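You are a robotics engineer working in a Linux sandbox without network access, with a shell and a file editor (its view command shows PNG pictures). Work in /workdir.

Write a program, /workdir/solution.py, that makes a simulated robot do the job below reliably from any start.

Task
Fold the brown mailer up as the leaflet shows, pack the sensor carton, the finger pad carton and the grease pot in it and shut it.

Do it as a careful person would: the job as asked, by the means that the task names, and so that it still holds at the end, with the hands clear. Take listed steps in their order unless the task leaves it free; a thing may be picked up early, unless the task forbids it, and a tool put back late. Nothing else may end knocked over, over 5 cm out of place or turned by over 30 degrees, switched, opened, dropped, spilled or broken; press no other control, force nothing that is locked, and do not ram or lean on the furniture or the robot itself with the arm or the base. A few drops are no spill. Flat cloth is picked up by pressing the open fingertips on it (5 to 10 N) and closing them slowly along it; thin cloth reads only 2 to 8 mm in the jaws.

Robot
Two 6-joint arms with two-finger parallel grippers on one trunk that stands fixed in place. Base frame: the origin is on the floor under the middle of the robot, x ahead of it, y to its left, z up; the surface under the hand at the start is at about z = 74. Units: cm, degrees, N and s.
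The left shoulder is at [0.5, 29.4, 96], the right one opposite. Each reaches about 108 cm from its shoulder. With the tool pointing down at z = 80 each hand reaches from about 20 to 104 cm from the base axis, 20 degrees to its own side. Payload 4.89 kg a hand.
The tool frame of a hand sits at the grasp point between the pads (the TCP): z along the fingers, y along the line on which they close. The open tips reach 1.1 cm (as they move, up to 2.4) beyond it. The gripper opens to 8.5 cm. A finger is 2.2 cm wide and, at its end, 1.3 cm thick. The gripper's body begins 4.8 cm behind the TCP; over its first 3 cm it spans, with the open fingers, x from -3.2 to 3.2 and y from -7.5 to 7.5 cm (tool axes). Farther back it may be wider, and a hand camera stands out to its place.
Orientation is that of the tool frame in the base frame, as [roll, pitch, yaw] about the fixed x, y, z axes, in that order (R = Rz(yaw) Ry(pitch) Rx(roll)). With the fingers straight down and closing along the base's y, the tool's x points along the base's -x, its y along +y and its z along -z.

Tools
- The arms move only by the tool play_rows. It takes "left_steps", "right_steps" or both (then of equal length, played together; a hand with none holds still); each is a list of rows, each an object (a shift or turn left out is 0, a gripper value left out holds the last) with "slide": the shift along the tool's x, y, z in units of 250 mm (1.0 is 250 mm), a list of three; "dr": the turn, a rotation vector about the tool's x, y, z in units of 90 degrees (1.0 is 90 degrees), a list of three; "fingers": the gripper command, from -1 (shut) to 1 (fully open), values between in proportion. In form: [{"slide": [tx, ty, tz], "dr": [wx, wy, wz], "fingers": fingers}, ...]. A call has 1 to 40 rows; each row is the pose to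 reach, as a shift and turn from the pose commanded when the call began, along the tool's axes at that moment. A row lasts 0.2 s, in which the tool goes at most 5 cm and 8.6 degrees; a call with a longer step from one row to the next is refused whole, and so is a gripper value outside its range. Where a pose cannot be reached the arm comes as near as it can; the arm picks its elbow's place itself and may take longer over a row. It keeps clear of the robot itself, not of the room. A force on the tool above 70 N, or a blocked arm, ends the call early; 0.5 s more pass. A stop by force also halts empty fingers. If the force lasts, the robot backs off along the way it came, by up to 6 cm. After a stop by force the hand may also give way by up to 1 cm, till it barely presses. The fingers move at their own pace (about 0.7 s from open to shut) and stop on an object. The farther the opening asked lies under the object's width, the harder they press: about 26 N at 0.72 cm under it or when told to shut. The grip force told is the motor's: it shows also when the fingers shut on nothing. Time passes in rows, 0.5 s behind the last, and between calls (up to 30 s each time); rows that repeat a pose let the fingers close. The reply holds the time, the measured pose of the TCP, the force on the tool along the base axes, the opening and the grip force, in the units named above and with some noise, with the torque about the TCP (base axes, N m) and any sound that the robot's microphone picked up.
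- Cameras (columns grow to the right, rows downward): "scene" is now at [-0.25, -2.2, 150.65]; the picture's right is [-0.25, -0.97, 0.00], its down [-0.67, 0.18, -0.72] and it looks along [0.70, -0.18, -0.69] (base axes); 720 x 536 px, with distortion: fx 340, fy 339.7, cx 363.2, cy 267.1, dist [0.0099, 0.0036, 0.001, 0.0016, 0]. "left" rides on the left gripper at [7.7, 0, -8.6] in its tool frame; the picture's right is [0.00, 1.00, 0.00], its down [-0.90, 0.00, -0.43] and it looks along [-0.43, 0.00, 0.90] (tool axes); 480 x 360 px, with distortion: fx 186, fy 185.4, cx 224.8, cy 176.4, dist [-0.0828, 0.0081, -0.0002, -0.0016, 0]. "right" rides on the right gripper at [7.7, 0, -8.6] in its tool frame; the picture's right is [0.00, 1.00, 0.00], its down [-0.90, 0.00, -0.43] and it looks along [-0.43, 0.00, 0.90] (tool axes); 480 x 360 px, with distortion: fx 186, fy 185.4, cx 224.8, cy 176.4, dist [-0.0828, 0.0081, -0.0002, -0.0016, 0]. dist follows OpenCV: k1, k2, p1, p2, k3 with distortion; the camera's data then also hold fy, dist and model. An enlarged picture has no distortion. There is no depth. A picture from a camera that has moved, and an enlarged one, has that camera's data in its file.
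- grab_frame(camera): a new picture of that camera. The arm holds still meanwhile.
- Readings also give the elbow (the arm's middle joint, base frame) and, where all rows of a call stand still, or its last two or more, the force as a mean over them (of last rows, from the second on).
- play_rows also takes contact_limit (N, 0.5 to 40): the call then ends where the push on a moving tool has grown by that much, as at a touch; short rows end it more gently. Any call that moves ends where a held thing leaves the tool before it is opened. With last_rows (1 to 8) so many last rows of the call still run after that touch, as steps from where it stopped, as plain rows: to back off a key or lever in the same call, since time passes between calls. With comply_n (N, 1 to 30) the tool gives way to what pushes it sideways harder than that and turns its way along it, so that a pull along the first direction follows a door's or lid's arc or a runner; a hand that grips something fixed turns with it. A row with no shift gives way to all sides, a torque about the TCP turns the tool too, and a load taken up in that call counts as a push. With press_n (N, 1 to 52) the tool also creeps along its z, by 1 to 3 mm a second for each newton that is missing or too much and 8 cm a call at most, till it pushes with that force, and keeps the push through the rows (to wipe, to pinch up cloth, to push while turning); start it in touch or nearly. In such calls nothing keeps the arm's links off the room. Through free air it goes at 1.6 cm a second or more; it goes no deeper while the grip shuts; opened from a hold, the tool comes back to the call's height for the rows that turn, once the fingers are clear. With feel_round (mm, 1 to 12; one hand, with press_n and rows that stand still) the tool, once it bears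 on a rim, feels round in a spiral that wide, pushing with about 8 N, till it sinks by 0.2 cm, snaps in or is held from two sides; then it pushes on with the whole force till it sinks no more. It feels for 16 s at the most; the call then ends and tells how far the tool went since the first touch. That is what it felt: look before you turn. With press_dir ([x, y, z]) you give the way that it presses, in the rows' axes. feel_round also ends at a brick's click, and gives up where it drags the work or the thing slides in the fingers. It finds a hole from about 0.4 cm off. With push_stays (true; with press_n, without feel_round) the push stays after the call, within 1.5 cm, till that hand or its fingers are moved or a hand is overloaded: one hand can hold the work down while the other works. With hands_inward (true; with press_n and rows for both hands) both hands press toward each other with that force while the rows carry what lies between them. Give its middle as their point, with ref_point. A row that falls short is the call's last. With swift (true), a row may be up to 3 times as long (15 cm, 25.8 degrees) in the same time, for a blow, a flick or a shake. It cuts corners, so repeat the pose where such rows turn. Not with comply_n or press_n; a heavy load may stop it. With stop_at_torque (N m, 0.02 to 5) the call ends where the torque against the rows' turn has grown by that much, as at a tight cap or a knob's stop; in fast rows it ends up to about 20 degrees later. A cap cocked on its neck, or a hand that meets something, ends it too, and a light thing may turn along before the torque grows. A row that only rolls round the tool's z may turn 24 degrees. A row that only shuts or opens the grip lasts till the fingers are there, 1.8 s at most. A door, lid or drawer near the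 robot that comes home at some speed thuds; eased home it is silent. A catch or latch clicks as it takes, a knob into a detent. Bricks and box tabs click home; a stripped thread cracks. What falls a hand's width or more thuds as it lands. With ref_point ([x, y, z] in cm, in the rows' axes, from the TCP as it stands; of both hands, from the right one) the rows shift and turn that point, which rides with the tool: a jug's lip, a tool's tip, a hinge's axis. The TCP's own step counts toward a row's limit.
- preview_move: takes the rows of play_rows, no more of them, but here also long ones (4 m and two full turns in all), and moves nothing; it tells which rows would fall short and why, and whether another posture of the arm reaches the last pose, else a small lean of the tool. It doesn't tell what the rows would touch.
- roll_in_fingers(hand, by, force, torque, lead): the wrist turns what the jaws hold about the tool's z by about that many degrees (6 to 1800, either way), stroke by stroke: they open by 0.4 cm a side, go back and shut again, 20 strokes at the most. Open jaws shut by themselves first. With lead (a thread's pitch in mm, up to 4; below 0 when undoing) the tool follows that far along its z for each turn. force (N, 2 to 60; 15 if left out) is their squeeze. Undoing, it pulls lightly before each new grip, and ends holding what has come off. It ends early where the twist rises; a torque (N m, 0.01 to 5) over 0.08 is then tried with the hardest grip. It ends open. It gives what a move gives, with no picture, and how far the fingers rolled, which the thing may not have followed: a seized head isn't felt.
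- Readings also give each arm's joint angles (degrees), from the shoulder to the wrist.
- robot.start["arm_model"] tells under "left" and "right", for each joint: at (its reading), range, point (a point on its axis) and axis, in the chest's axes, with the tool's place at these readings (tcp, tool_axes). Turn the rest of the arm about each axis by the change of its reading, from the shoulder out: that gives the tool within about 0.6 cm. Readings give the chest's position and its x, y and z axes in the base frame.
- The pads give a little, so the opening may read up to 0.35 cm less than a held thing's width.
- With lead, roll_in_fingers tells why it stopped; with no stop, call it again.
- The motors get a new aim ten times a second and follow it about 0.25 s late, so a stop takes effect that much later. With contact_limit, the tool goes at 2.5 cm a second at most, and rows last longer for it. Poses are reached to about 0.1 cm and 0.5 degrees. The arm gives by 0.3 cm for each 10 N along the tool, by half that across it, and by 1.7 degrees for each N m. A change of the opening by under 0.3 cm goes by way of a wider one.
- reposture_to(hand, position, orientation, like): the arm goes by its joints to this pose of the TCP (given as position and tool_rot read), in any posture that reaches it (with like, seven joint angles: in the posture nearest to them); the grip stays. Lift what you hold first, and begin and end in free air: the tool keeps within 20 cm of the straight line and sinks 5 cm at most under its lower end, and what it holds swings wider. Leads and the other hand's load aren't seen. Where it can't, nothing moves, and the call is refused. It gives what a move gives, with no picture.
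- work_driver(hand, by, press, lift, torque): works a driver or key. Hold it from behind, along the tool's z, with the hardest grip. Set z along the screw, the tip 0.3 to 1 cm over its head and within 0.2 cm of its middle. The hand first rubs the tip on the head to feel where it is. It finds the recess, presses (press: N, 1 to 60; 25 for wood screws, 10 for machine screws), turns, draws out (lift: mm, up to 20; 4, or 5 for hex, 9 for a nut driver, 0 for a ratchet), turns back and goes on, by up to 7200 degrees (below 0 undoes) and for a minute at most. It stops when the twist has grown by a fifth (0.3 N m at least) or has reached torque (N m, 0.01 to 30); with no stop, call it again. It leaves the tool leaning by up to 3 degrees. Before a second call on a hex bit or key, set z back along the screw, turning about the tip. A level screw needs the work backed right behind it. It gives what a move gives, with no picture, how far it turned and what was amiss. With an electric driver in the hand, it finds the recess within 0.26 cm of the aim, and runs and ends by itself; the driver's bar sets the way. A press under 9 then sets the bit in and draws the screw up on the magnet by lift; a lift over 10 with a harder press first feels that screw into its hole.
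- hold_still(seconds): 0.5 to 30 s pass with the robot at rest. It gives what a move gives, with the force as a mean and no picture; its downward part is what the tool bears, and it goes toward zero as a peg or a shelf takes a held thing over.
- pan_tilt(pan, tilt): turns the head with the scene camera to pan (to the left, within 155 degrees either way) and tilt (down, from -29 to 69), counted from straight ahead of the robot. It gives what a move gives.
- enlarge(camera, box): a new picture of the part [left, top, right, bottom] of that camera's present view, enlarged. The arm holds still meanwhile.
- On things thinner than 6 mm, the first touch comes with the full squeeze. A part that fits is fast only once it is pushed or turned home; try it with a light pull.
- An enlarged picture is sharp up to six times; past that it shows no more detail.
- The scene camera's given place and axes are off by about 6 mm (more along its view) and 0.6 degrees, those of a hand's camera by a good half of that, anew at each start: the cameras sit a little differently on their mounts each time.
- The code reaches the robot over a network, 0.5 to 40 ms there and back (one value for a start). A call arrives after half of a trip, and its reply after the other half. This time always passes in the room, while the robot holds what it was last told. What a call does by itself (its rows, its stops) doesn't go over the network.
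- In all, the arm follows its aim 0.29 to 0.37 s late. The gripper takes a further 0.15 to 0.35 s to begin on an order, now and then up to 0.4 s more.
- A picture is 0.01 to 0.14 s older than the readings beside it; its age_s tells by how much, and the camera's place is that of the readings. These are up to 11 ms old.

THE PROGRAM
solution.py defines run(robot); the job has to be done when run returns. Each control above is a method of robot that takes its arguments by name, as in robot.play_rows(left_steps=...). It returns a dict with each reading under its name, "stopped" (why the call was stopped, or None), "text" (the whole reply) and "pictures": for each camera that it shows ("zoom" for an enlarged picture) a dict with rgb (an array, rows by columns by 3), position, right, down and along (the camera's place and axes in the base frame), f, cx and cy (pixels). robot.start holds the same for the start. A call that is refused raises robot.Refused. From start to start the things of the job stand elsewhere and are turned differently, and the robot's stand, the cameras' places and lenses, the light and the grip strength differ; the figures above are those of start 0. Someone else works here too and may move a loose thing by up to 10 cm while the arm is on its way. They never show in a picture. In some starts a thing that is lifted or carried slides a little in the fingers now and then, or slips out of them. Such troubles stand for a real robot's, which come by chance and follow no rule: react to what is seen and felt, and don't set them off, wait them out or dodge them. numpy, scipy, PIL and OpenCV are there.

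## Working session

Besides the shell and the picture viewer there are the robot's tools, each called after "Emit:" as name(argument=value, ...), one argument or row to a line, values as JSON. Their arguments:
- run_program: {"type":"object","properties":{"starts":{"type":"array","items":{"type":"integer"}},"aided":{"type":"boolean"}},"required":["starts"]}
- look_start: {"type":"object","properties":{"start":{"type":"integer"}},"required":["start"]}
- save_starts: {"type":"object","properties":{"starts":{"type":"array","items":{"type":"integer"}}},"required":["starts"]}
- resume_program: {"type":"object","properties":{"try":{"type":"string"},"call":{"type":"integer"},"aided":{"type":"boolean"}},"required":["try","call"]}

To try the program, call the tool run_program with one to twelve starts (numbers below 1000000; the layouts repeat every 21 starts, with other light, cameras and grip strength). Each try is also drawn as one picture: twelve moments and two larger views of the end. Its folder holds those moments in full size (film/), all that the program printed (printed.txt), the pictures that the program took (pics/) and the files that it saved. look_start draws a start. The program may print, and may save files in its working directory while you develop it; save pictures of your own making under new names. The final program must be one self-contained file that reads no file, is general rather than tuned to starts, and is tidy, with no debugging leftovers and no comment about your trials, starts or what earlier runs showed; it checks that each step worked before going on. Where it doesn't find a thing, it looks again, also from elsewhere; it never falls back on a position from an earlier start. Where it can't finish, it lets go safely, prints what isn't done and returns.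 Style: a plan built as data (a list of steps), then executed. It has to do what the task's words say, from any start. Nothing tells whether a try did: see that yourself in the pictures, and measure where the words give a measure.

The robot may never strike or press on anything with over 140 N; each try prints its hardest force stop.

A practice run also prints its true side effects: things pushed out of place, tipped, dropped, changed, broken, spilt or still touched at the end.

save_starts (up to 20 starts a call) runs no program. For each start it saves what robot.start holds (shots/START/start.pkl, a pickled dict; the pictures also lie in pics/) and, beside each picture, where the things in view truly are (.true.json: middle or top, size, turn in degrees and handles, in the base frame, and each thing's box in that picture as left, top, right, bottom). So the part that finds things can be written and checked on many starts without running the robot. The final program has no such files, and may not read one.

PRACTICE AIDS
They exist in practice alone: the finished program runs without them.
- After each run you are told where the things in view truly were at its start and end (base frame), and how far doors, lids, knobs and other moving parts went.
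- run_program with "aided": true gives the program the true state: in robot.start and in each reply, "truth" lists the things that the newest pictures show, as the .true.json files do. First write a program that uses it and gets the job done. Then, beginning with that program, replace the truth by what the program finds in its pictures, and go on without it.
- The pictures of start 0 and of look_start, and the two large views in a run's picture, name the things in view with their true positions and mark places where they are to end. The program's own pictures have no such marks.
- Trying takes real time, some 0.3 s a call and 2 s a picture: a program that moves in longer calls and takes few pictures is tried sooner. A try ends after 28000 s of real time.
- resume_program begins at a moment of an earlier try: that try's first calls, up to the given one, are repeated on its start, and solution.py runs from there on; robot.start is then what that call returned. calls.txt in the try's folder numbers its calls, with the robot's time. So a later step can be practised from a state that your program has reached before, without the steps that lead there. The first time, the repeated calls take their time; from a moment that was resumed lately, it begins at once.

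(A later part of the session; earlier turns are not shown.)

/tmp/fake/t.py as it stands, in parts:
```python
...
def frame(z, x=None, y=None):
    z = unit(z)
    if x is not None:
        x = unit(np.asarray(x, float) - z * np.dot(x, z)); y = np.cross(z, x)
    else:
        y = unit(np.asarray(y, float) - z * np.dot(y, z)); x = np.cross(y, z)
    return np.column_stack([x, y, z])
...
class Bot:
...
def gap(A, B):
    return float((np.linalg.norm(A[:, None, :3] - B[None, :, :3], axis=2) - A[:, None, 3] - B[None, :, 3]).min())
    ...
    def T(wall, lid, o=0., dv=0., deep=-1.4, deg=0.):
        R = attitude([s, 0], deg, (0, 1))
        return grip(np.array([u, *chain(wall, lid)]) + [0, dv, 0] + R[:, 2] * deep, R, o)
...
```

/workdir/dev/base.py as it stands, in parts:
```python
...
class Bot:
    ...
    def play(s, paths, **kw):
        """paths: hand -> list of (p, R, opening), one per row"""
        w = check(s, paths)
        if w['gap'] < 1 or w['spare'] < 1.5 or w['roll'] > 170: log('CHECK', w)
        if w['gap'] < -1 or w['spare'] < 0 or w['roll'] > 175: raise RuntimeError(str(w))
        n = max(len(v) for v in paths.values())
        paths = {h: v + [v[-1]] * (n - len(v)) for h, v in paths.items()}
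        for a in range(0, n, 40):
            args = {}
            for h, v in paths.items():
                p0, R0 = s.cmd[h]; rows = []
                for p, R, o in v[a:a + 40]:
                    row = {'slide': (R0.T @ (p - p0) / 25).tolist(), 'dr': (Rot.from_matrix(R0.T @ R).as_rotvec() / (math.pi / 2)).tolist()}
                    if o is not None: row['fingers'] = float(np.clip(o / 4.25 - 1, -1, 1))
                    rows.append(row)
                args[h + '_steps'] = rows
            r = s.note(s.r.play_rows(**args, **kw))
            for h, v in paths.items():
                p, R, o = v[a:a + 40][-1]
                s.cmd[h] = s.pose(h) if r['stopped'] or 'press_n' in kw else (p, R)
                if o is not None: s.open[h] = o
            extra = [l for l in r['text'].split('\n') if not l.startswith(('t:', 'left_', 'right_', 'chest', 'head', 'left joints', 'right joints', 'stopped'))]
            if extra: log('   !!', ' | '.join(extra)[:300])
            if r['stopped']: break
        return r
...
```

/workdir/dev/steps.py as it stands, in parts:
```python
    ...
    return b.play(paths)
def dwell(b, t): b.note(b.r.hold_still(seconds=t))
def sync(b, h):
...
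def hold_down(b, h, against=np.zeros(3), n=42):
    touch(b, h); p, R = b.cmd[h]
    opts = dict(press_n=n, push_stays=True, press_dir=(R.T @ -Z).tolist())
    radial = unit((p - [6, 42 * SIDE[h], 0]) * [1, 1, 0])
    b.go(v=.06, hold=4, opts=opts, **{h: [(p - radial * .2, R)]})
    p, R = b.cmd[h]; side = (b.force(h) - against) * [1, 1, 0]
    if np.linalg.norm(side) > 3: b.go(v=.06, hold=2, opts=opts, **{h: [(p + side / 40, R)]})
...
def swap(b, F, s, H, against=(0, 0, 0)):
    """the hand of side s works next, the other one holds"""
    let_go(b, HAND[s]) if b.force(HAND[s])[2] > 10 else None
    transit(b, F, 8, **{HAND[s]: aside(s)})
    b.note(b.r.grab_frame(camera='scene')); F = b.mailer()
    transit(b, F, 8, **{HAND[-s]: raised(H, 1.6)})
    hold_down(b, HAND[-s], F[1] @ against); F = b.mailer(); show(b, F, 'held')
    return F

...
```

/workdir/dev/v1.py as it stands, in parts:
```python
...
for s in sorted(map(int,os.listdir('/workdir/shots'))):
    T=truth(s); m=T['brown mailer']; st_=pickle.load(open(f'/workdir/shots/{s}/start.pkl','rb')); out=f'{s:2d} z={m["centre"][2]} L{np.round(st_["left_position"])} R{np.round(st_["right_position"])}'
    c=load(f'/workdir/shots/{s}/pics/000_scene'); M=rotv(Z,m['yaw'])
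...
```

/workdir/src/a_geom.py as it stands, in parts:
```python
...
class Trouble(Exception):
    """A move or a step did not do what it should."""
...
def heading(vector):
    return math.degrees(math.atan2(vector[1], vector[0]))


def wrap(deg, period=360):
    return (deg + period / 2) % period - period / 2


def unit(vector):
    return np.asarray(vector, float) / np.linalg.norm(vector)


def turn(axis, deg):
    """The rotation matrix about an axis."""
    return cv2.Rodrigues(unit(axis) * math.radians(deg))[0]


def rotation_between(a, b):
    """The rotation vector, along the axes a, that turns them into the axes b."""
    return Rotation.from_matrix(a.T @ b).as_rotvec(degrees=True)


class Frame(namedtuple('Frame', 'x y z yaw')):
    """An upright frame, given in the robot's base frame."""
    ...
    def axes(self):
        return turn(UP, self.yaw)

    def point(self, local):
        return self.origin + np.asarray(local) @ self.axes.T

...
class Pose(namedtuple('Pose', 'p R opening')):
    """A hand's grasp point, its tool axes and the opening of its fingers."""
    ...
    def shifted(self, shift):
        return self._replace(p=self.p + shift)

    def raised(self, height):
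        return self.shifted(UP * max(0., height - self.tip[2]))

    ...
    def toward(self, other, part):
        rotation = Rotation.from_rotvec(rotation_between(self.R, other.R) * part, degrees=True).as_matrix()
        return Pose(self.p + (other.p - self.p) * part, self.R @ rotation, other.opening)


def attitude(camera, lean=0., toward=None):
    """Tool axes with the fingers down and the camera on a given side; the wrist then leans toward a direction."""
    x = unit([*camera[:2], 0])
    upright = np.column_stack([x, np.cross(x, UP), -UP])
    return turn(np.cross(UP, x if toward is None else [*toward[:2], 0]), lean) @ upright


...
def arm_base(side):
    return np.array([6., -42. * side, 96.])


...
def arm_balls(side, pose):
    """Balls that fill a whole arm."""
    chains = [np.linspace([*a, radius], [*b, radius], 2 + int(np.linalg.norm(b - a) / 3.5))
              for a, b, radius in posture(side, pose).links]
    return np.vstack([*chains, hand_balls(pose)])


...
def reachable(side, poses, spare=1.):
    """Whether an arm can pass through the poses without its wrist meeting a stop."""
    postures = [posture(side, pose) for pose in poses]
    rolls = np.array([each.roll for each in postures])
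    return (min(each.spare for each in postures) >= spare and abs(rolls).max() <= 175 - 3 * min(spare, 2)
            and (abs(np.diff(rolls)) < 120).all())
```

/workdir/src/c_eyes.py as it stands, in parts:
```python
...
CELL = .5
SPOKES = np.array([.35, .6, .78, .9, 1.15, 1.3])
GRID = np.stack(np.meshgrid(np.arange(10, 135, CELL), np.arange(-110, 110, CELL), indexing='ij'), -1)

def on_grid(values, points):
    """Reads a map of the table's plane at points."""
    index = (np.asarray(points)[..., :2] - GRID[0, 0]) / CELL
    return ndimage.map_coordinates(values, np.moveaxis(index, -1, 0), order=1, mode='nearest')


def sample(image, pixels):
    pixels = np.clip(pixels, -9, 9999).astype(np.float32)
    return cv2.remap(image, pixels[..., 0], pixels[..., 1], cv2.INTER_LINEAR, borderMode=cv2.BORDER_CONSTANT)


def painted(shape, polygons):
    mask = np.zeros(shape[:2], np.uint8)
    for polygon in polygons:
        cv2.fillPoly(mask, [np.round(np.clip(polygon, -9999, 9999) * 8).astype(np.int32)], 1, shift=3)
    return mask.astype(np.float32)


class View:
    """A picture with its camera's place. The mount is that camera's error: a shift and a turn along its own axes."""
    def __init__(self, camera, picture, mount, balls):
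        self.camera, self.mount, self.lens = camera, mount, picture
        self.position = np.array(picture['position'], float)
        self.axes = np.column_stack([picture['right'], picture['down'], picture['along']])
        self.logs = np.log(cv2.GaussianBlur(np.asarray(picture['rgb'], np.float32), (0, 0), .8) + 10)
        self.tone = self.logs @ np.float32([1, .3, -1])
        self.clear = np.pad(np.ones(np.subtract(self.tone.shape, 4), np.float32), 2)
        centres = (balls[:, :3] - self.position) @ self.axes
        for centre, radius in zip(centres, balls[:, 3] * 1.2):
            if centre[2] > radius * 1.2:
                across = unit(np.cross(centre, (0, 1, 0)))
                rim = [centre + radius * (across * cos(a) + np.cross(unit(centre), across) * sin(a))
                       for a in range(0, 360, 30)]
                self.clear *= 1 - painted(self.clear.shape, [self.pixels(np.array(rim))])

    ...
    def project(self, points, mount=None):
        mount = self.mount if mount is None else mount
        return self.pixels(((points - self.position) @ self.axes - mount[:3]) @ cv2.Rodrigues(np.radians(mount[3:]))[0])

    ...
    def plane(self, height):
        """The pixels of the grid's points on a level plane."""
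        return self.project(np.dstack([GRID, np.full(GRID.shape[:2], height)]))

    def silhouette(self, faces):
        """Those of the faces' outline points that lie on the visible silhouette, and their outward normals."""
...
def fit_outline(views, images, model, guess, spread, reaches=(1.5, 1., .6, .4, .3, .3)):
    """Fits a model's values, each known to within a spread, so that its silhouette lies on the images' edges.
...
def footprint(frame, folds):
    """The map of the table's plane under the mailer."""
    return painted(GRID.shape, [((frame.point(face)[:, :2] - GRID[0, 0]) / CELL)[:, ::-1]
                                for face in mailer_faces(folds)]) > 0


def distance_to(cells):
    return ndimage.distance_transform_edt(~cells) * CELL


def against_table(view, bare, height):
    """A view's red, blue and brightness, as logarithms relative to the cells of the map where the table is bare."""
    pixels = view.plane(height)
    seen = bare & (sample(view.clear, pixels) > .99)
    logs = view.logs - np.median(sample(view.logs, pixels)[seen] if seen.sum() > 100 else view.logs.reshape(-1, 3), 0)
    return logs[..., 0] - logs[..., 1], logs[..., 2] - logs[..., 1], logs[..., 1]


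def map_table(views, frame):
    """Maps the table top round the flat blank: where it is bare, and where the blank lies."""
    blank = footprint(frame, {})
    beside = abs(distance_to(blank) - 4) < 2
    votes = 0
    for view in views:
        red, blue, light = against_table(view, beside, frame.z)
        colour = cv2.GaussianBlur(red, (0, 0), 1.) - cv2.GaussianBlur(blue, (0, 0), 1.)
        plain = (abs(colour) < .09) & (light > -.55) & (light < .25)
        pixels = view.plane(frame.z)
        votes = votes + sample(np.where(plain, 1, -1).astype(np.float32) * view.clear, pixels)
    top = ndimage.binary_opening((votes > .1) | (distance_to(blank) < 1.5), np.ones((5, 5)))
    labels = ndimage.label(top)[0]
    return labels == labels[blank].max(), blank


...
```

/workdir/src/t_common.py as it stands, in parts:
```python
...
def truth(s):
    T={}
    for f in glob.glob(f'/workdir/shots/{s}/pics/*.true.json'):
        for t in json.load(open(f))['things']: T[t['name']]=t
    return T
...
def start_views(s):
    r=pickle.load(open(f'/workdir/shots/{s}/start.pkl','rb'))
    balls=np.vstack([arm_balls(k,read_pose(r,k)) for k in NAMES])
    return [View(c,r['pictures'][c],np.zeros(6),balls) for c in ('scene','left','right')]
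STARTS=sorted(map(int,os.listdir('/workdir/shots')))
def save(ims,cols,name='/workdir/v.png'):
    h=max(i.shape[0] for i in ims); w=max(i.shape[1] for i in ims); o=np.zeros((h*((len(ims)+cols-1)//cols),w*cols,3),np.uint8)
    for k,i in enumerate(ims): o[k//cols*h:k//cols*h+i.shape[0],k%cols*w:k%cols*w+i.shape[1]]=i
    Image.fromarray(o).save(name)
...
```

View /workdir/v.png

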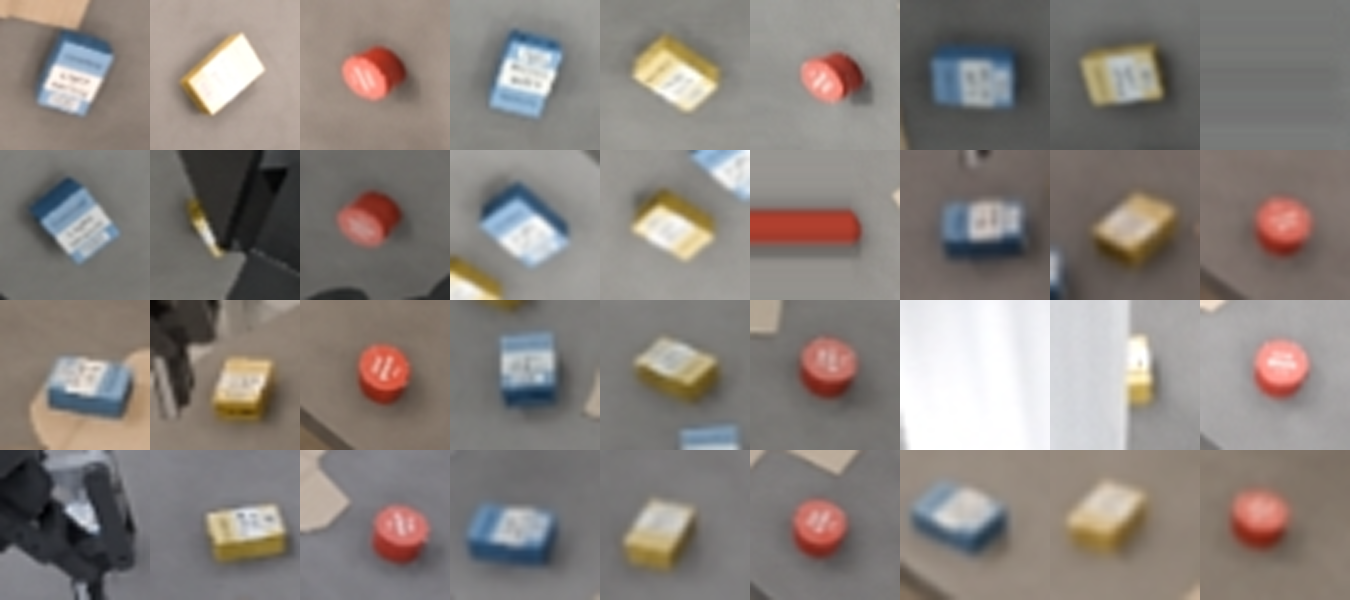

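```bash
cd /workdir/src && python3 - <<'EOF'
s=open('c_eyes.py').read()
s=s[:s.index('def map_table(')]
s+='''def near_sides(votes, frame):
    """The map of what lies behind those two edges of the table that face the robot."""
    steps = np.arange(-75, 75.)
    square, best = np.stack(np.meshgrid(steps, steps, [0], indexing='ij'), -1)[:, :, 0], (-np.inf, None)
    for yaw in heading(frame) - np.arange(0, 90, 1.):
        corner = frame._replace(yaw=yaw)
        sums = np.pad(on_grid(votes, corner.point(square)).cumsum(0).cumsum(1), ((1, 0), (1, 0)))
        far, left = 90, 90
        for _ in range(2):
            inner = sums[far, left] - sums[:75, [left]] - sums[far, :75] + sums[:75, :75]
            near, right = np.unravel_index(inner.argmax(), inner.shape)
            outer = sums[76:, 76:] - sums[near, 76:] - sums[76:, [right]] + sums[near, right]
            far, left = np.add(np.unravel_index(outer.argmax(), outer.shape), 76)
        if outer.max() > best[0]:
            best = (outer.max(), Frame(*corner.point([near - 75.5, right - 75.5, 0]), yaw))
    return (((GRID - best[1][:2]) @ best[1].axes[:2, :2]) > 0).all(2)


def map_table(views, frame):
    """Maps the free part of the table top, the place of the flat blank included."""
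    beside = distance_to(footprint(frame, {}))
    votes = 0
    for view in views:
        pixels = view.plane(frame.z)
        red, blue, light = (sample(image, pixels) for image in against_table(view, abs(beside - 4) < 2, frame.z))
        seen = sample(view.clear, pixels) > .99
        plain = ((abs(cv2.GaussianBlur(red - blue, (0, 0), 1.)) < .09) & (light > -.55) & (light < .25)
                 & (ndimage.gaussian_gradient_magnitude(light, 1.) < .03))
        labels = ndimage.label(ndimage.binary_opening(plain & seen, np.ones((4, 4))) | (beside < 3))[0]
        joined = (labels == labels[beside == 0].max()) & (plain | (beside < 2))
        votes = votes + np.where(ndimage.binary_dilation(joined, iterations=2), 1., np.where(plain, -.4, -1.)) * seen
    top = ((votes > 0) | (beside < 2)) & near_sides(np.clip(votes, -1, 1), frame)
    labels = ndimage.label(ndimage.binary_closing(top, np.ones((3, 3))))[0]
    return labels == labels[beside == 0].max()


def item_images(view, item, bare, height):
    """How much each pixel has an item's colour, and how much it has that colour or belongs to its pale top."""
    red, blue, light = against_table(view, bare, height)
    strength = {'red': red - .25 + np.minimum(blue + .25, 0), 'blue': (blue - red) * .9,
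                'yellow': (-blue - 1.6 * abs(red)) * 1.6}[item.colour]
    colour = np.clip(strength / .25 - .3, 0, 1) * view.clear
    pale = np.clip(light / .2 - .6, 0, 1) * np.clip(1.7 - red / .05, 0, 1) * view.clear
    body = colour if item.round else np.maximum(colour, pale)
    return colour, np.maximum(body, ndimage.binary_fill_holes(body > .5))


def find_item(view, item, bare, height, region):
    """Looks for an item in a region of the map; gives how well it fits, from 0 to 1, and its frame."""
    colour, body = item_images(view, item, bare, height)
    blobs = cv2.GaussianBlur(sample(colour, view.plane(height + item.height / 2)), (0, 0), 1.8 / CELL)
    peaks = (blobs == ndimage.maximum_filter(blobs, 9)) & (blobs > .04) & region
    faces, found = item.faces(), (0., None)
    corners = np.array([face[0] for face in faces[1:]])
    corners = np.vstack([corners, corners + UP * item.height])
    steps = np.arange(-9, 9.1, .2)

    def model(values):
        return [Frame(*values[:2], height, values[2]).point(face) for face in faces], {}

    for x, y in GRID[peaks][np.argsort(-blobs[peaks])[:6]]:
        centre = np.array([x, y, height + item.height / 2])
        pixel, scale = view.project(centre), view.scale(centre)
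        window = pixel + np.stack(np.meshgrid(steps, steps), -1) * scale
        shows, clear, tinted = (sample(image, window) > .5 for image in (body, view.clear, colour))
        labels = ndimage.label(ndimage.binary_closing(shows, np.ones((3, 3))))[0]
        blob = np.isin(labels, labels[30:61, 30:61][tinted[30:61, 30:61]]) & (labels > 0)
        weights = np.where(clear, 1., .3) * np.where(tinted, 1.5, 1.)

        def match(frame):
            """The overlap of the blob with the item's silhouette."""
            hull = cv2.convexHull(((view.project(frame.point(corners)) - pixel) / scale * 5 + 45).astype(np.float32))
            inside = painted(blob.shape, [hull[:, 0]]) > 0
            return weights[inside & blob].sum() / weights[inside | blob].sum()

        best = Frame(x, y, height, 0.)
        for step in (1.2, .6, .3):
            best = max((Frame(best.x + dx, best.y + dy, height, yaw) for dx in (-step, 0, step) for dy in (-step, 0, step)
                        for yaw in range(0, 1 if item.round else 180, 15)), key=match)
        values, _ = fit_outline([view], [body], model, [best.x, best.y, best.yaw], [1, 1, 15], (.6, .4, .3))
        refined = Frame(*values[:2], height, values[2])
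        best = refined if match(refined) > match(best) - .05 else best
        found = max(found, (match(best), best), key=lambda each: each[0])
    return found

'''
s=s.replace("SPOKES = np.array([.35, .6, .78, .9, 1.15, 1.3])\n","")
open('c_eyes.py','w').write(s)
EOF
cat > t2.py <<'EOF'
ims=[]
for s in STARTS[:24]:
    V=start_views(s); T=truth(s); m=T['brown mailer']; F=Frame(*m['centre'][:2],74.,m['yaw'])
    top=map_table(V,F); bare=top&~footprint(F,{})
    v=V[0]; im=sample(v.lens['rgb'],v.plane(74.)).copy(); im[top&~ndimage.binary_erosion(top)]=(255,0,0)
    y0=190 if F.y>20 else 60; ims.append(im[::-1,y0:y0+240][:,::-1])
    out=f'{s:2d}'; t0=time.time()
    for it in ITEMS:
        out+=' |'+it.name[0]
        for v in V:
            q,G=find_item(v,it,bare,74.,distance_to(top)<6); t=T.get(it.name)
            if not G: out+=' -'; continue
            d=math.hypot(G.x-t['centre'][0],G.y-t['centre'][1]) if t else -1
            out+=f" {q*100:.0f}"+(("" if it.round else f"/{wrap(G.yaw-t['yaw'],180):.0f}") if d<3 else 'X')
    print(out)
print(time.time()-t0); save(ims,8)
EOF
cd ..; ./ot t2.py
```

```text
 0 |s 75/-5 71/16 - |f 94/1 - - |g 47 56 93
 1 |s 92/2 - 46X |f 92/-1 - - |g 52 - 83
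 2 |s 59X 95/2 58X |f - 42X - |g 46 62 84
 3 |s 91/-5 91/1 63/-3 |f 94/2 95/0 - |g 56 70 89
 4 |s 92/0 59/-0 94/-1 |f 92/0 - - |g 66 - 50
 5 |s 95/-2 97/2 96/1 |f 93/5 - - |g 64 63 23
 6 |s 87/1 90/-2 84/5 |f 92/3 - - |g 52 - 84
 7 |s 28X - 95/3 |f 94/7 - - |g 66 - 35
 8 |s 34X - 35X |f 92/4 84/6 69/-45 |g 84 71 26
 9 |s 94/0 93/0 94/-1 |f 93/-1 85/-2 93/1 |g 55 21 87
10 |s 91/-4 54/-86 41X |f 91/-1 92/-1 85/-2 |g 50 56 43
11 |s 49X 91/2 - |f - 93/1 - |g 53 - 91
12 |s 90/2 97/1 39X |f 51X - 93/-2 |g 71 67 84
13 |s 92/2 93/-0 58X |f 94/-5 48/-69 - |g 48 74 57
14 |s 95/0 96/-1 94/3 |f - 94/-1 - |g 55 53 58
15 |s 47X - 95/5 |f 94/-1 - - |g 60 72 81
16 |s 94/2 - 28X |f 94/-0 90/-0 - |g 46 28 21
17 |s 56X 95/1 - |f - 91/-1 - |g 38 56 82
18 |s 93/-1 48/-80 44X |f 86/4 - - |g 46 - 32
19 |s 95/-0 93/0 95/0 |f - 35X - |g 65 65 87
20 |s 35X 15/-21 28X |f 95/-2 - - |g 67 72 62
21 |s 34/-5 79/-7 57X |f 90/-2 - - |g 67 63 85
23 |s 42X 95/0 - |f 20/36 91/-3 - |g 55 - 92
25 |s 91/4 - 93/2 |f 92/-0 - - |g 62 - 31
0.8887479305267334
```

View /workdir/v.png

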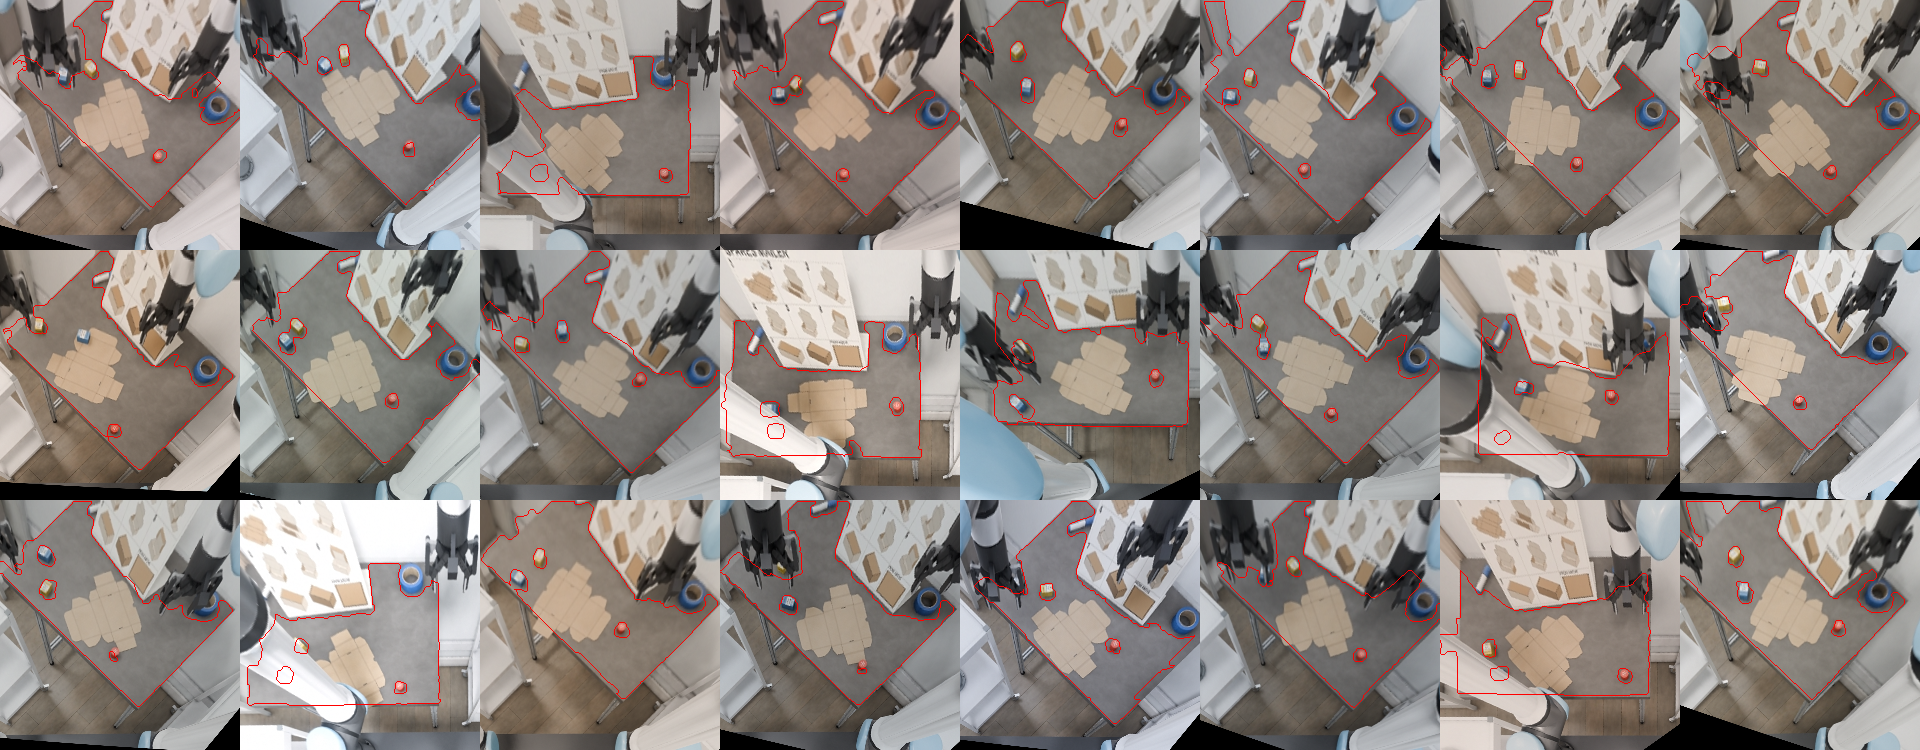

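```bash
cd /workdir && cat > src/t3.py <<'EOF'
ims=[]
for s,k,it in ((0,0,POT),(0,1,POT),(0,2,POT),(17,0,POT),(8,0,SENSOR),(10,1,SENSOR),(16,0,POT),(13,1,FINGER_PADS)):
    V=start_views(s); T=truth(s); v=V[k]; m=T['brown mailer']; F=Frame(*m['centre'][:2],74.,m['yaw'])
    top=map_table(V,F); bare=top&~footprint(F,{})
    p=np.array(T[it.name]['centre']); q=v.project(p); r=int(v.scale(p)*6)
    c,b=item_images(v,it,bare,74.); red,blue,light=against_table(v,bare,74.)
    for im in (v.lens['rgb'],(np.dstack([c,b,v.clear])*255).astype(np.uint8),np.clip(np.dstack([red]*3)*200+50,0,255).astype(np.uint8)):
        ims.append(cv2.resize(cv2.getRectSubPix(im,(2*r,2*r),tuple(map(float,q))),(150,150),interpolation=cv2.INTER_CUBIC))
save(ims,12)
EOF
./ot t3.py
```

```text
(no output)
```

View /workdir/v.png

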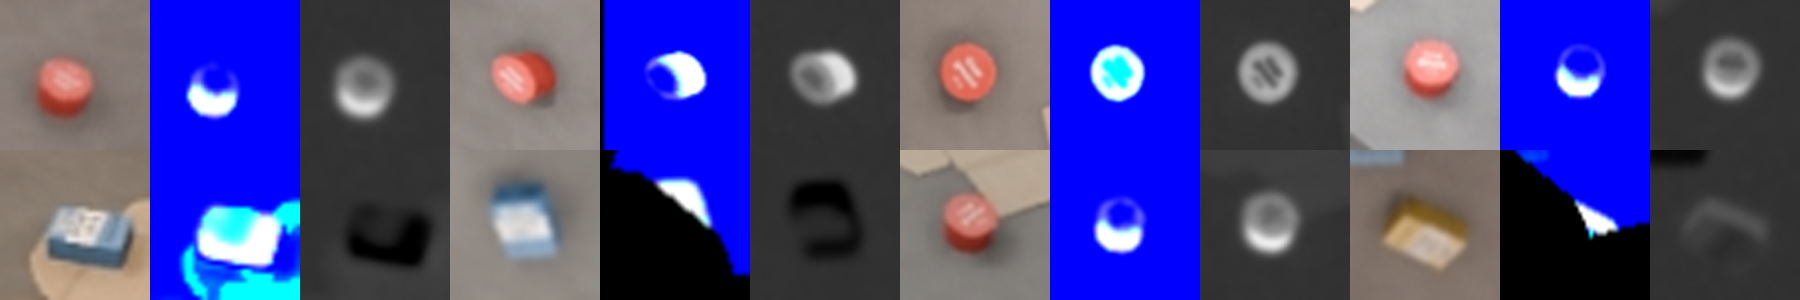

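```bash
cd /workdir/src && python3 - <<'EOF'
s=open('c_eyes.py').read()
s=s.replace("'red': red - .25 + np.minimum(blue + .25, 0)","'red': red - .05 + np.minimum(blue + .08, 0)")
s=s.replace("np.clip(1.7 - red / .05, 0, 1) * view.clear","np.clip(1.8 - (red - blue) / .07, 0, 1) * view.clear")
s=s.replace("np.maximum(colour, pale)","np.minimum(colour + pale, 1)")
open('c_eyes.py','w').write(s)
EOF
cat > d_rig.py <<'EOF'

# ------------------------------------------------------------------------------------------------------------ moving

def stepped(start, poses, speed=4.5, spin=8.):
    """The rows from a start through the poses, with at most speed cm and spin degrees from one to the next."""
    rows = []
    for pose in poses:
        count = max(np.linalg.norm(pose.p - start.p) / speed, np.linalg.norm(rotation_between(start.R, pose.R)) / spin)
        count = max(1, math.ceil(count - 1e-6))
        rows += [start.toward(pose, (k + 1) / count) for k in range(count)]
        start = pose
    return rows


def crossing(side, start, goal):
    """The waypoints from one pose to another that keep the wrist's roll inside its range."""
    middle = (start.p + goal.p) / 2
    unwound = Pose(middle, attitude(arm_base(side) - middle), goal.opening)
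    return [goal] if reachable(side, stepped(start, [goal]), 0.) else [unwound, goal]


class Rig:
    """The robot's two arms and its cameras, in the base frame."""

    def __init__(self, robot):
        self.robot, self.reading = robot, robot.start
        self.aims = {side: self.pose(side) for side in NAMES}
        self.lenses = dict(robot.start['pictures'])
        self.lens_poses = dict(self.aims)
        self.mounts = {camera: np.zeros(6) for camera in self.lenses}
        self.clicks = 0

    def pose(self, side):
        name = NAMES[side]
        R = Rotation.from_euler('xyz', self.reading[f'{name}_tool_rot'], degrees=True).as_matrix()
        return Pose(np.array(self.reading[f'{name}_position'], float), R, min(self.reading[f'{name}_opening'], 8.5))

    def force(self, side):
        return np.array(self.reading[f'{NAMES[side]}_wrist_force'], float)

    def call(self, tool, **arguments):
        try:
            reply = getattr(self.robot, tool)(**arguments)
        except self.robot.Refused as refusal:
            raise Trouble(f'{tool} was refused: {refusal}') from refusal
        if 'left_position' in reply:
            self.reading = reply
        self.clicks += reply['text'].count('click')
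        noted(self, tool, reply)  #D
        return reply

    def sync(self, side):
        """Takes the hand's measured pose as the one that the next rows start from."""
        self.aims[side] = self.pose(side)._replace(opening=self.aims[side].opening)

    def is_safe(self, paths):
        """Whether the arms can follow the paths without meeting each other."""
        poses = dict(self.aims)
        for k in range(max(map(len, paths.values()))):
            poses.update({side: path[k] for side, path in paths.items() if k < len(path)})
            if gap(*(arm_balls(side, pose) for side, pose in poses.items())) < -.8:
                return False
        return all(reachable(side, path, 0.) for side, path in paths.items())

    def play(self, paths, **options):
        """Plays each hand's rows; gives the reason if they were stopped."""
        if not self.is_safe(paths):
            unsafe(self, paths)  #D
            raise Trouble('the arms cannot take that way')
        length = max(map(len, paths.values()))
        paths = {side: path + path[-1:] * (length - len(path)) for side, path in paths.items()}
        for first in range(0, length, 40):
            steps = {}
            for side, path in paths.items():
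                aim = self.aims[side]
                steps[f'{NAMES[side]}_steps'] = [
                    {'slide': ((pose.p - aim.p) @ aim.R / 25).tolist(), 'dr': (rotation_between(aim.R, pose.R) / 90).tolist(),
                     **({} if options else {'fingers': float(np.clip(pose.opening / 4.25 - 1, -1, 1))})}
                    for pose in path[first:first + 40]]
                self.aims[side] = path[first:first + 40][-1]
            stopped = self.call('play_rows', **steps, **options)['stopped']
            if stopped or 'press_n' in options:
                for side in paths:
                    self.sync(side)
            if stopped:
                return stopped
        return None

    def move(self, side, poses, speed=4.5, spin=8., hold=0, **options):
        rows = stepped(self.aims[side], poses, speed, spin)
        return self.play({side: rows + rows[-1:] * hold}, **options)

    def route(self, side, goal, height):
        """The three legs of a way that goes up to a height, across, and down to a goal."""
        start = self.aims[side]
        up, over = start.raised(height), goal.raised(height)
        return stepped(start, [up]), stepped(up, crossing(side, up, over)), stepped(over, [goal], 3.5) + [goal] * 2

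    def travel(self, goals, height):
        """Takes hands through free air to their goals: together if they can, else in turn."""
        legs = {side: self.route(side, goal, height) for side, goal in goals.items()}
        lengths = np.max([list(map(len, route)) for route in legs.values()], 0)
        paths = {side: [row for leg, length in zip(route, lengths) for row in leg + leg[-1:] * (length - len(leg))]
                 for side, route in legs.items()}
        if len(goals) > 1 and not self.is_safe(paths):
            for side in sorted(goals, key=lambda each: not self.is_safe({each: paths[each]})):
                self.travel({side: goals[side]}, height)
        elif self.play(paths):
            raise Trouble('a hand met something on its way')
        for side in goals:
            self.sync(side)

    def wait(self, seconds):
        self.call('hold_still', seconds=seconds)

    def touch(self, side, depth=3., force=3.):
        """Lowers a hand till it touches something."""
        if not self.move(side, [self.aims[side].shifted(-UP * depth)], .15, contact_limit=force):
            raise Trouble('there was nothing under the fingers')

    def pressing(self, side, force):
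        """The options of a call in which a hand presses straight down."""
        return {'press_n': force, 'press_dir': (-UP @ self.aims[side].R).tolist()}

    def hold_down(self, side, force=42., preload=np.zeros(3)):
        """Lowers a hand onto the card and leaves it pressing there, with no sideways push but the preload."""
        self.touch(side)
        options = dict(self.pressing(side, force), push_stays=True)
        inward = unit((arm_base(side) - self.aims[side].p) * (1, 1, 0))
        self.move(side, [self.aims[side].shifted(inward * .2)], .06, hold=4, **options)
        sideways = (self.force(side) - preload) * (1, 1, 0)
        if np.linalg.norm(sideways) > 3:
            self.move(side, [self.aims[side].shifted(sideways / 40)], .06, hold=2, **options)

    def let_go(self, side):
        """Lifts a hand that presses on something."""
        above = self.aims[side].shifted(UP * 3.6)
        if self.move(side, [above], .6, hold=2):
            self.move(side, [above], .6, hold=2)
        self.sync(side)

    def view(self, camera, picture):
        balls = np.vstack([arm_balls(side, self.pose(side)) for side in NAMES])
        seen(self, camera, picture, balls)  #D
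        return View(camera, picture, self.mounts[camera], balls)

    def grab(self, camera):
        self.lenses[camera] = self.call('grab_frame', camera=camera)['pictures'][camera]
        self.lens_poses.update({side: self.pose(side) for side, name in NAMES.items() if name == camera})
        return self.view(camera, self.lenses[camera])

    def face(self, point):
        """Turns the head toward a point and takes a picture."""
        offset = np.subtract(point[:3], self.lenses['scene']['position'])
        self.call('pan_tilt', pan=heading(offset), tilt=min(heading((math.hypot(*offset[:2]), -offset[2])), 69.))
        return self.grab('scene')

    def zoom(self, camera, points):
        """An enlarged picture of the part of a camera's view that holds the points."""
        lens = self.lenses[camera]
        for side, name in NAMES.items():
            if name == camera:
                then, now = self.lens_poses[side], self.pose(side)
                points = then.p + (points - now.p) @ now.R @ then.R.T
        pixels = View(camera, lens, self.mounts[camera], np.zeros((0, 4))).project(points)
        whole = np.array(lens['rgb'].shape[1::-1])
        half = whole / 2 * np.clip((np.ptp(pixels, axis=0) / whole).max(), 1 / 6, 1)
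        centre = np.clip((pixels.min(0) + pixels.max(0)) / 2, half, whole - half)
        box = [int(edge) for edge in (*(centre - half), *(centre + half))]
        return self.view(camera, self.call('enlarge', camera=camera, box=box)['pictures']['zoom'])

EOF
cd ..; ./ot t2.py | cut -c1-70
```

```text
 0 |s 75/-5 71/16 - |f 83/3 - - |g 95 95 89
 1 |s 94/2 - 46X |f 78/-8 - - |g 95 20 94
 2 |s 60X 96/2 58X |f - 42X - |g 97 94 94
 3 |s 91/2 93/1 64/-3 |f 89/-1 94/-0 - |g 95 95 92
 4 |s 92/1 59/-0 94/-0 |f 91/0 - - |g 94 - 97
 5 |s 95/-2 98/2 97/1 |f 82/9 - - |g 96 69 83
 6 |s 90/1 90/-2 84/4 |f 49/6 - - |g 96 - 91
 7 |s 28X - 95/2 |f 84/7 - - |g 95 - 57
 8 |s 82/5 - 35X |f 75/1 83/6 69/-61 |g 96 95 40
 9 |s 95/0 94/-0 97/-1 |f 79/4 70/-3 76/2 |g 96 30 94
10 |s 92/-3 54/-86 41X |f 86/-10 84/4 81/-3 |g 97 93 96
11 |s 49X 92/1 - |f - 86/0 - |g 97 - 92
12 |s 89/1 97/1 45X |f 27/70 - 85/-2 |g 91 96 97
13 |s 93/1 93/-0 58X |f 89/-7 46/-69 - |g 96 79 95
14 |s 95/1 96/-1 95/3 |f - 94/-1 - |g 97 93 96
15 |s 47X - 95/5 |f 82/-2 - - |g 95 97 94
16 |s 95/0 - 28X |f 80/-1 73/-0 - |g 95 34 52
17 |s 55X 95/1 - |f - 84/-3 - |g 97 94 93
18 |s 94/0 48/-80 44X |f 87/13 - - |g 95 - 93
19 |s 95/0 93/0 96/-0 |f - 35X - |g 97 95 93
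20 |s 36X 15/-21 28X |f 87/0 - - |g 96 93 94
21 |s 34/-5 79/-7 57X |f 84/6 - - |g 92 96 96
23 |s 44X 96/0 - |f 18/36 83/-1 - |g 96 - 94
25 |s 95/3 - 94/1 |f 78/-10 - - |g 95 - 95
0.9813714027404785
```

```bash
cd /workdir && for r in 028 031 032; do grep -E '^#' runs/${r}_start10/log.txt | sed -E 's/l:.*r:\[[^]]*\] F\[[^]]*\]//; s/ [A-Z]+=.*//' | awk 'NF>5' | cut -c1-90 | head -8; grep -E '!!|CHECK' runs/${r}_start10/log.txt | cut -c1-160 | sort | uniq -c | sort -rn | head -5; done; grep -E 'free|held' runs/028_start10/log.txt runs/031_start10/log.txt | sed -E 's/.*log.txt://; s/l:.*r:\[[^]]*\] F\[[^]]*\]//; s/[A-Z]+=-?[0-9]+\? ?//g' | cut -c1-170; head -30 runs/031_start10/calls.txt | cut -c1-150 | tail -5
```

```text
#37 397s straddle (3.2, 30, 4.3)  
#38 398s straddle (3.0, 15, 4.0)  
#39 400s straddle (2.4, 0, 3.3)  
#40 401s straddle (2.1, 0, 2.2)  
#41 403s straddle (2.0, 0, 1.2)  
#49 417s probe 4.8  stopped in row 19 (right hand): the forc
#51 422s probe 4.2  stopped in row 20 (right hand): the forc
#53 428s probe 3.4  stopped in row 18 (right hand): the forc
      1 CHECK {'gap': 0.97508318019026, 'spare': 32.459720469668916, 'roll': 23.86485736428063}
      1 CHECK {'gap': 0.9170581968627218, 'spare': 33.119035985705715, 'roll': 19.838449431054322}
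      1 CHECK {'gap': 0.9067629141166649, 'spare': 33.4518556965962, 'roll': 19.325944062814546}
      1 CHECK {'gap': 0.8675752150214653, 'spare': 34.476790597675524, 'roll': 18.259358959784212}
      1 CHECK {'gap': 0.8285371394733947, 'spare': 32.37928095004156, 'roll': 24.0163389320289}
#35 398s straddle (3.2, 30, 4.3)  
#36 399s straddle (3.0, 15, 4.0)  
#37 401s straddle (2.4, 0, 3.3)  
#38 402s straddle (2.1, 0, 2.2)  
#39 404s straddle (2.0, 0, 1.2)  
#97 551s vee (135, 80, 3.3, 4.0)  
#98 552s vee (135, 100, 3.2, 3.4)  
#99 554s vee (137, 120, 3.0, 2.8)  
      1 CHECK {'gap': 0.9926730614419361, 'spare': 32.54802786410792, 'roll': 23.885957107599516}
      1 CHECK {'gap': 0.9776706983452261, 'spare': 33.596196905882316, 'roll': 19.211560400888295}
      1 CHECK {'gap': 0.9615878253300612, 'spare': 33.263934103129166, 'roll': 19.725722637916167}
      1 CHECK {'gap': 0.5556824174364714, 'spare': 31.922855298102988, 'roll': 24.718693743286828}
      1 CHECK {'gap': 0.46705972658373285, 'spare': 29.32416377663727, 'roll': 26.362343408454425}
#6 555s vee (143, 64, 3.0, 3.2) 5.37  
#7 556s vee (143, 80, 3.0, 2.9) 4.68  
#8 558s vee (143, 98, 3.0, 2.6) 3.8  
#9 559s vee (144, 116, 3.0, 2.3) 2.81  
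#10 561s vee (152, 116, 3.0, 2.2) 2.81  
#11 562s vee (160, 114, 3.0, 1.9) 3.0  
#9 339s held   BW=86 FW=86 LBE=89 LFE=89 LIW=89 LOW=89 LWT=90 L=-38 RBE=91 RFE=92 M=[63.7, -16.1, 74.1] -105.0 t0
#44 408s free   BW=86 FW=86 LBE=89 LFE=89 LIW=89 LOW=89 LWT=90 RIW=91 ROW=89 RWT=88 M=[63.8, -16.0, 74.1] -104.0 t0
#9 339s held   BW=86 FW=86 LBE=89 LFE=89 LIW=89 LOW=89 LWT=90 L=-38 RBE=91 RFE=92 M=[63.6, -16.1, 74.1] -105.0 t0
#43 411s free   BW=86 FW=87 LBE=89 LFE=89 LIW=89 LOW=89 LWT=90 RIW=91 ROW=89 RWT=88 M=[63.8, -16.0, 74.1] -104.0 t0
#50 424s held   BW=86 FW=87 LBE=90 LIW=84 LOW=90 LWT=96 L=-38 RFE=89 ROW=89 RWT=88 M=[63.6, -15.8, 74.2] -104.0 t1
#64 466s free   BW=89 LBE=89 LIW=83 LLW=91 LOW=90 LWT=96 RBE=89 RWT=88 TF=1 M=[63.7, -15.8, 74.1] -104.0 t0
#75 502s free   BW=89 LBE=89 LLW=91 LWT=96 RBE=89 RIW=91 RLW=88 ROW=90 RWT=88 TF=1 M=[63.8, -15.8, 74.1] -104.0 t0
#82 520s held   BW=89 FW=87 LBE=90 LIW=83 LLW=91 LOW=90 LWT=96 RLW=88 RWT=89 TF=1 M=[63.6, -15.8, 74.1] -104.0 t0
#91 541s free   BW=92 FW=87 LBE=90 LFE=90 LIW=83 LLW=91 LOW=90 LWT=96 L=-22 RLW=88 TF=64 M=[63.6, -15.8, 74.1] -104.0 t0
#104 562s down 175  stopped in row 5 (right hand): the held  FW=87 LBE=91 LFE=91 LIW=83 LLW=91 LOW=90 LWT=96 L=90 RFE=89 RWT=89 TF=-31 M=[63.7, -15.8, 74.1] -104.0 t0
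26 66.3 s play_rows
27 67.9 s play_rows
28 71.0 s play_rows
29 79.5 s hold_still
30 82.2 s play_rows
```

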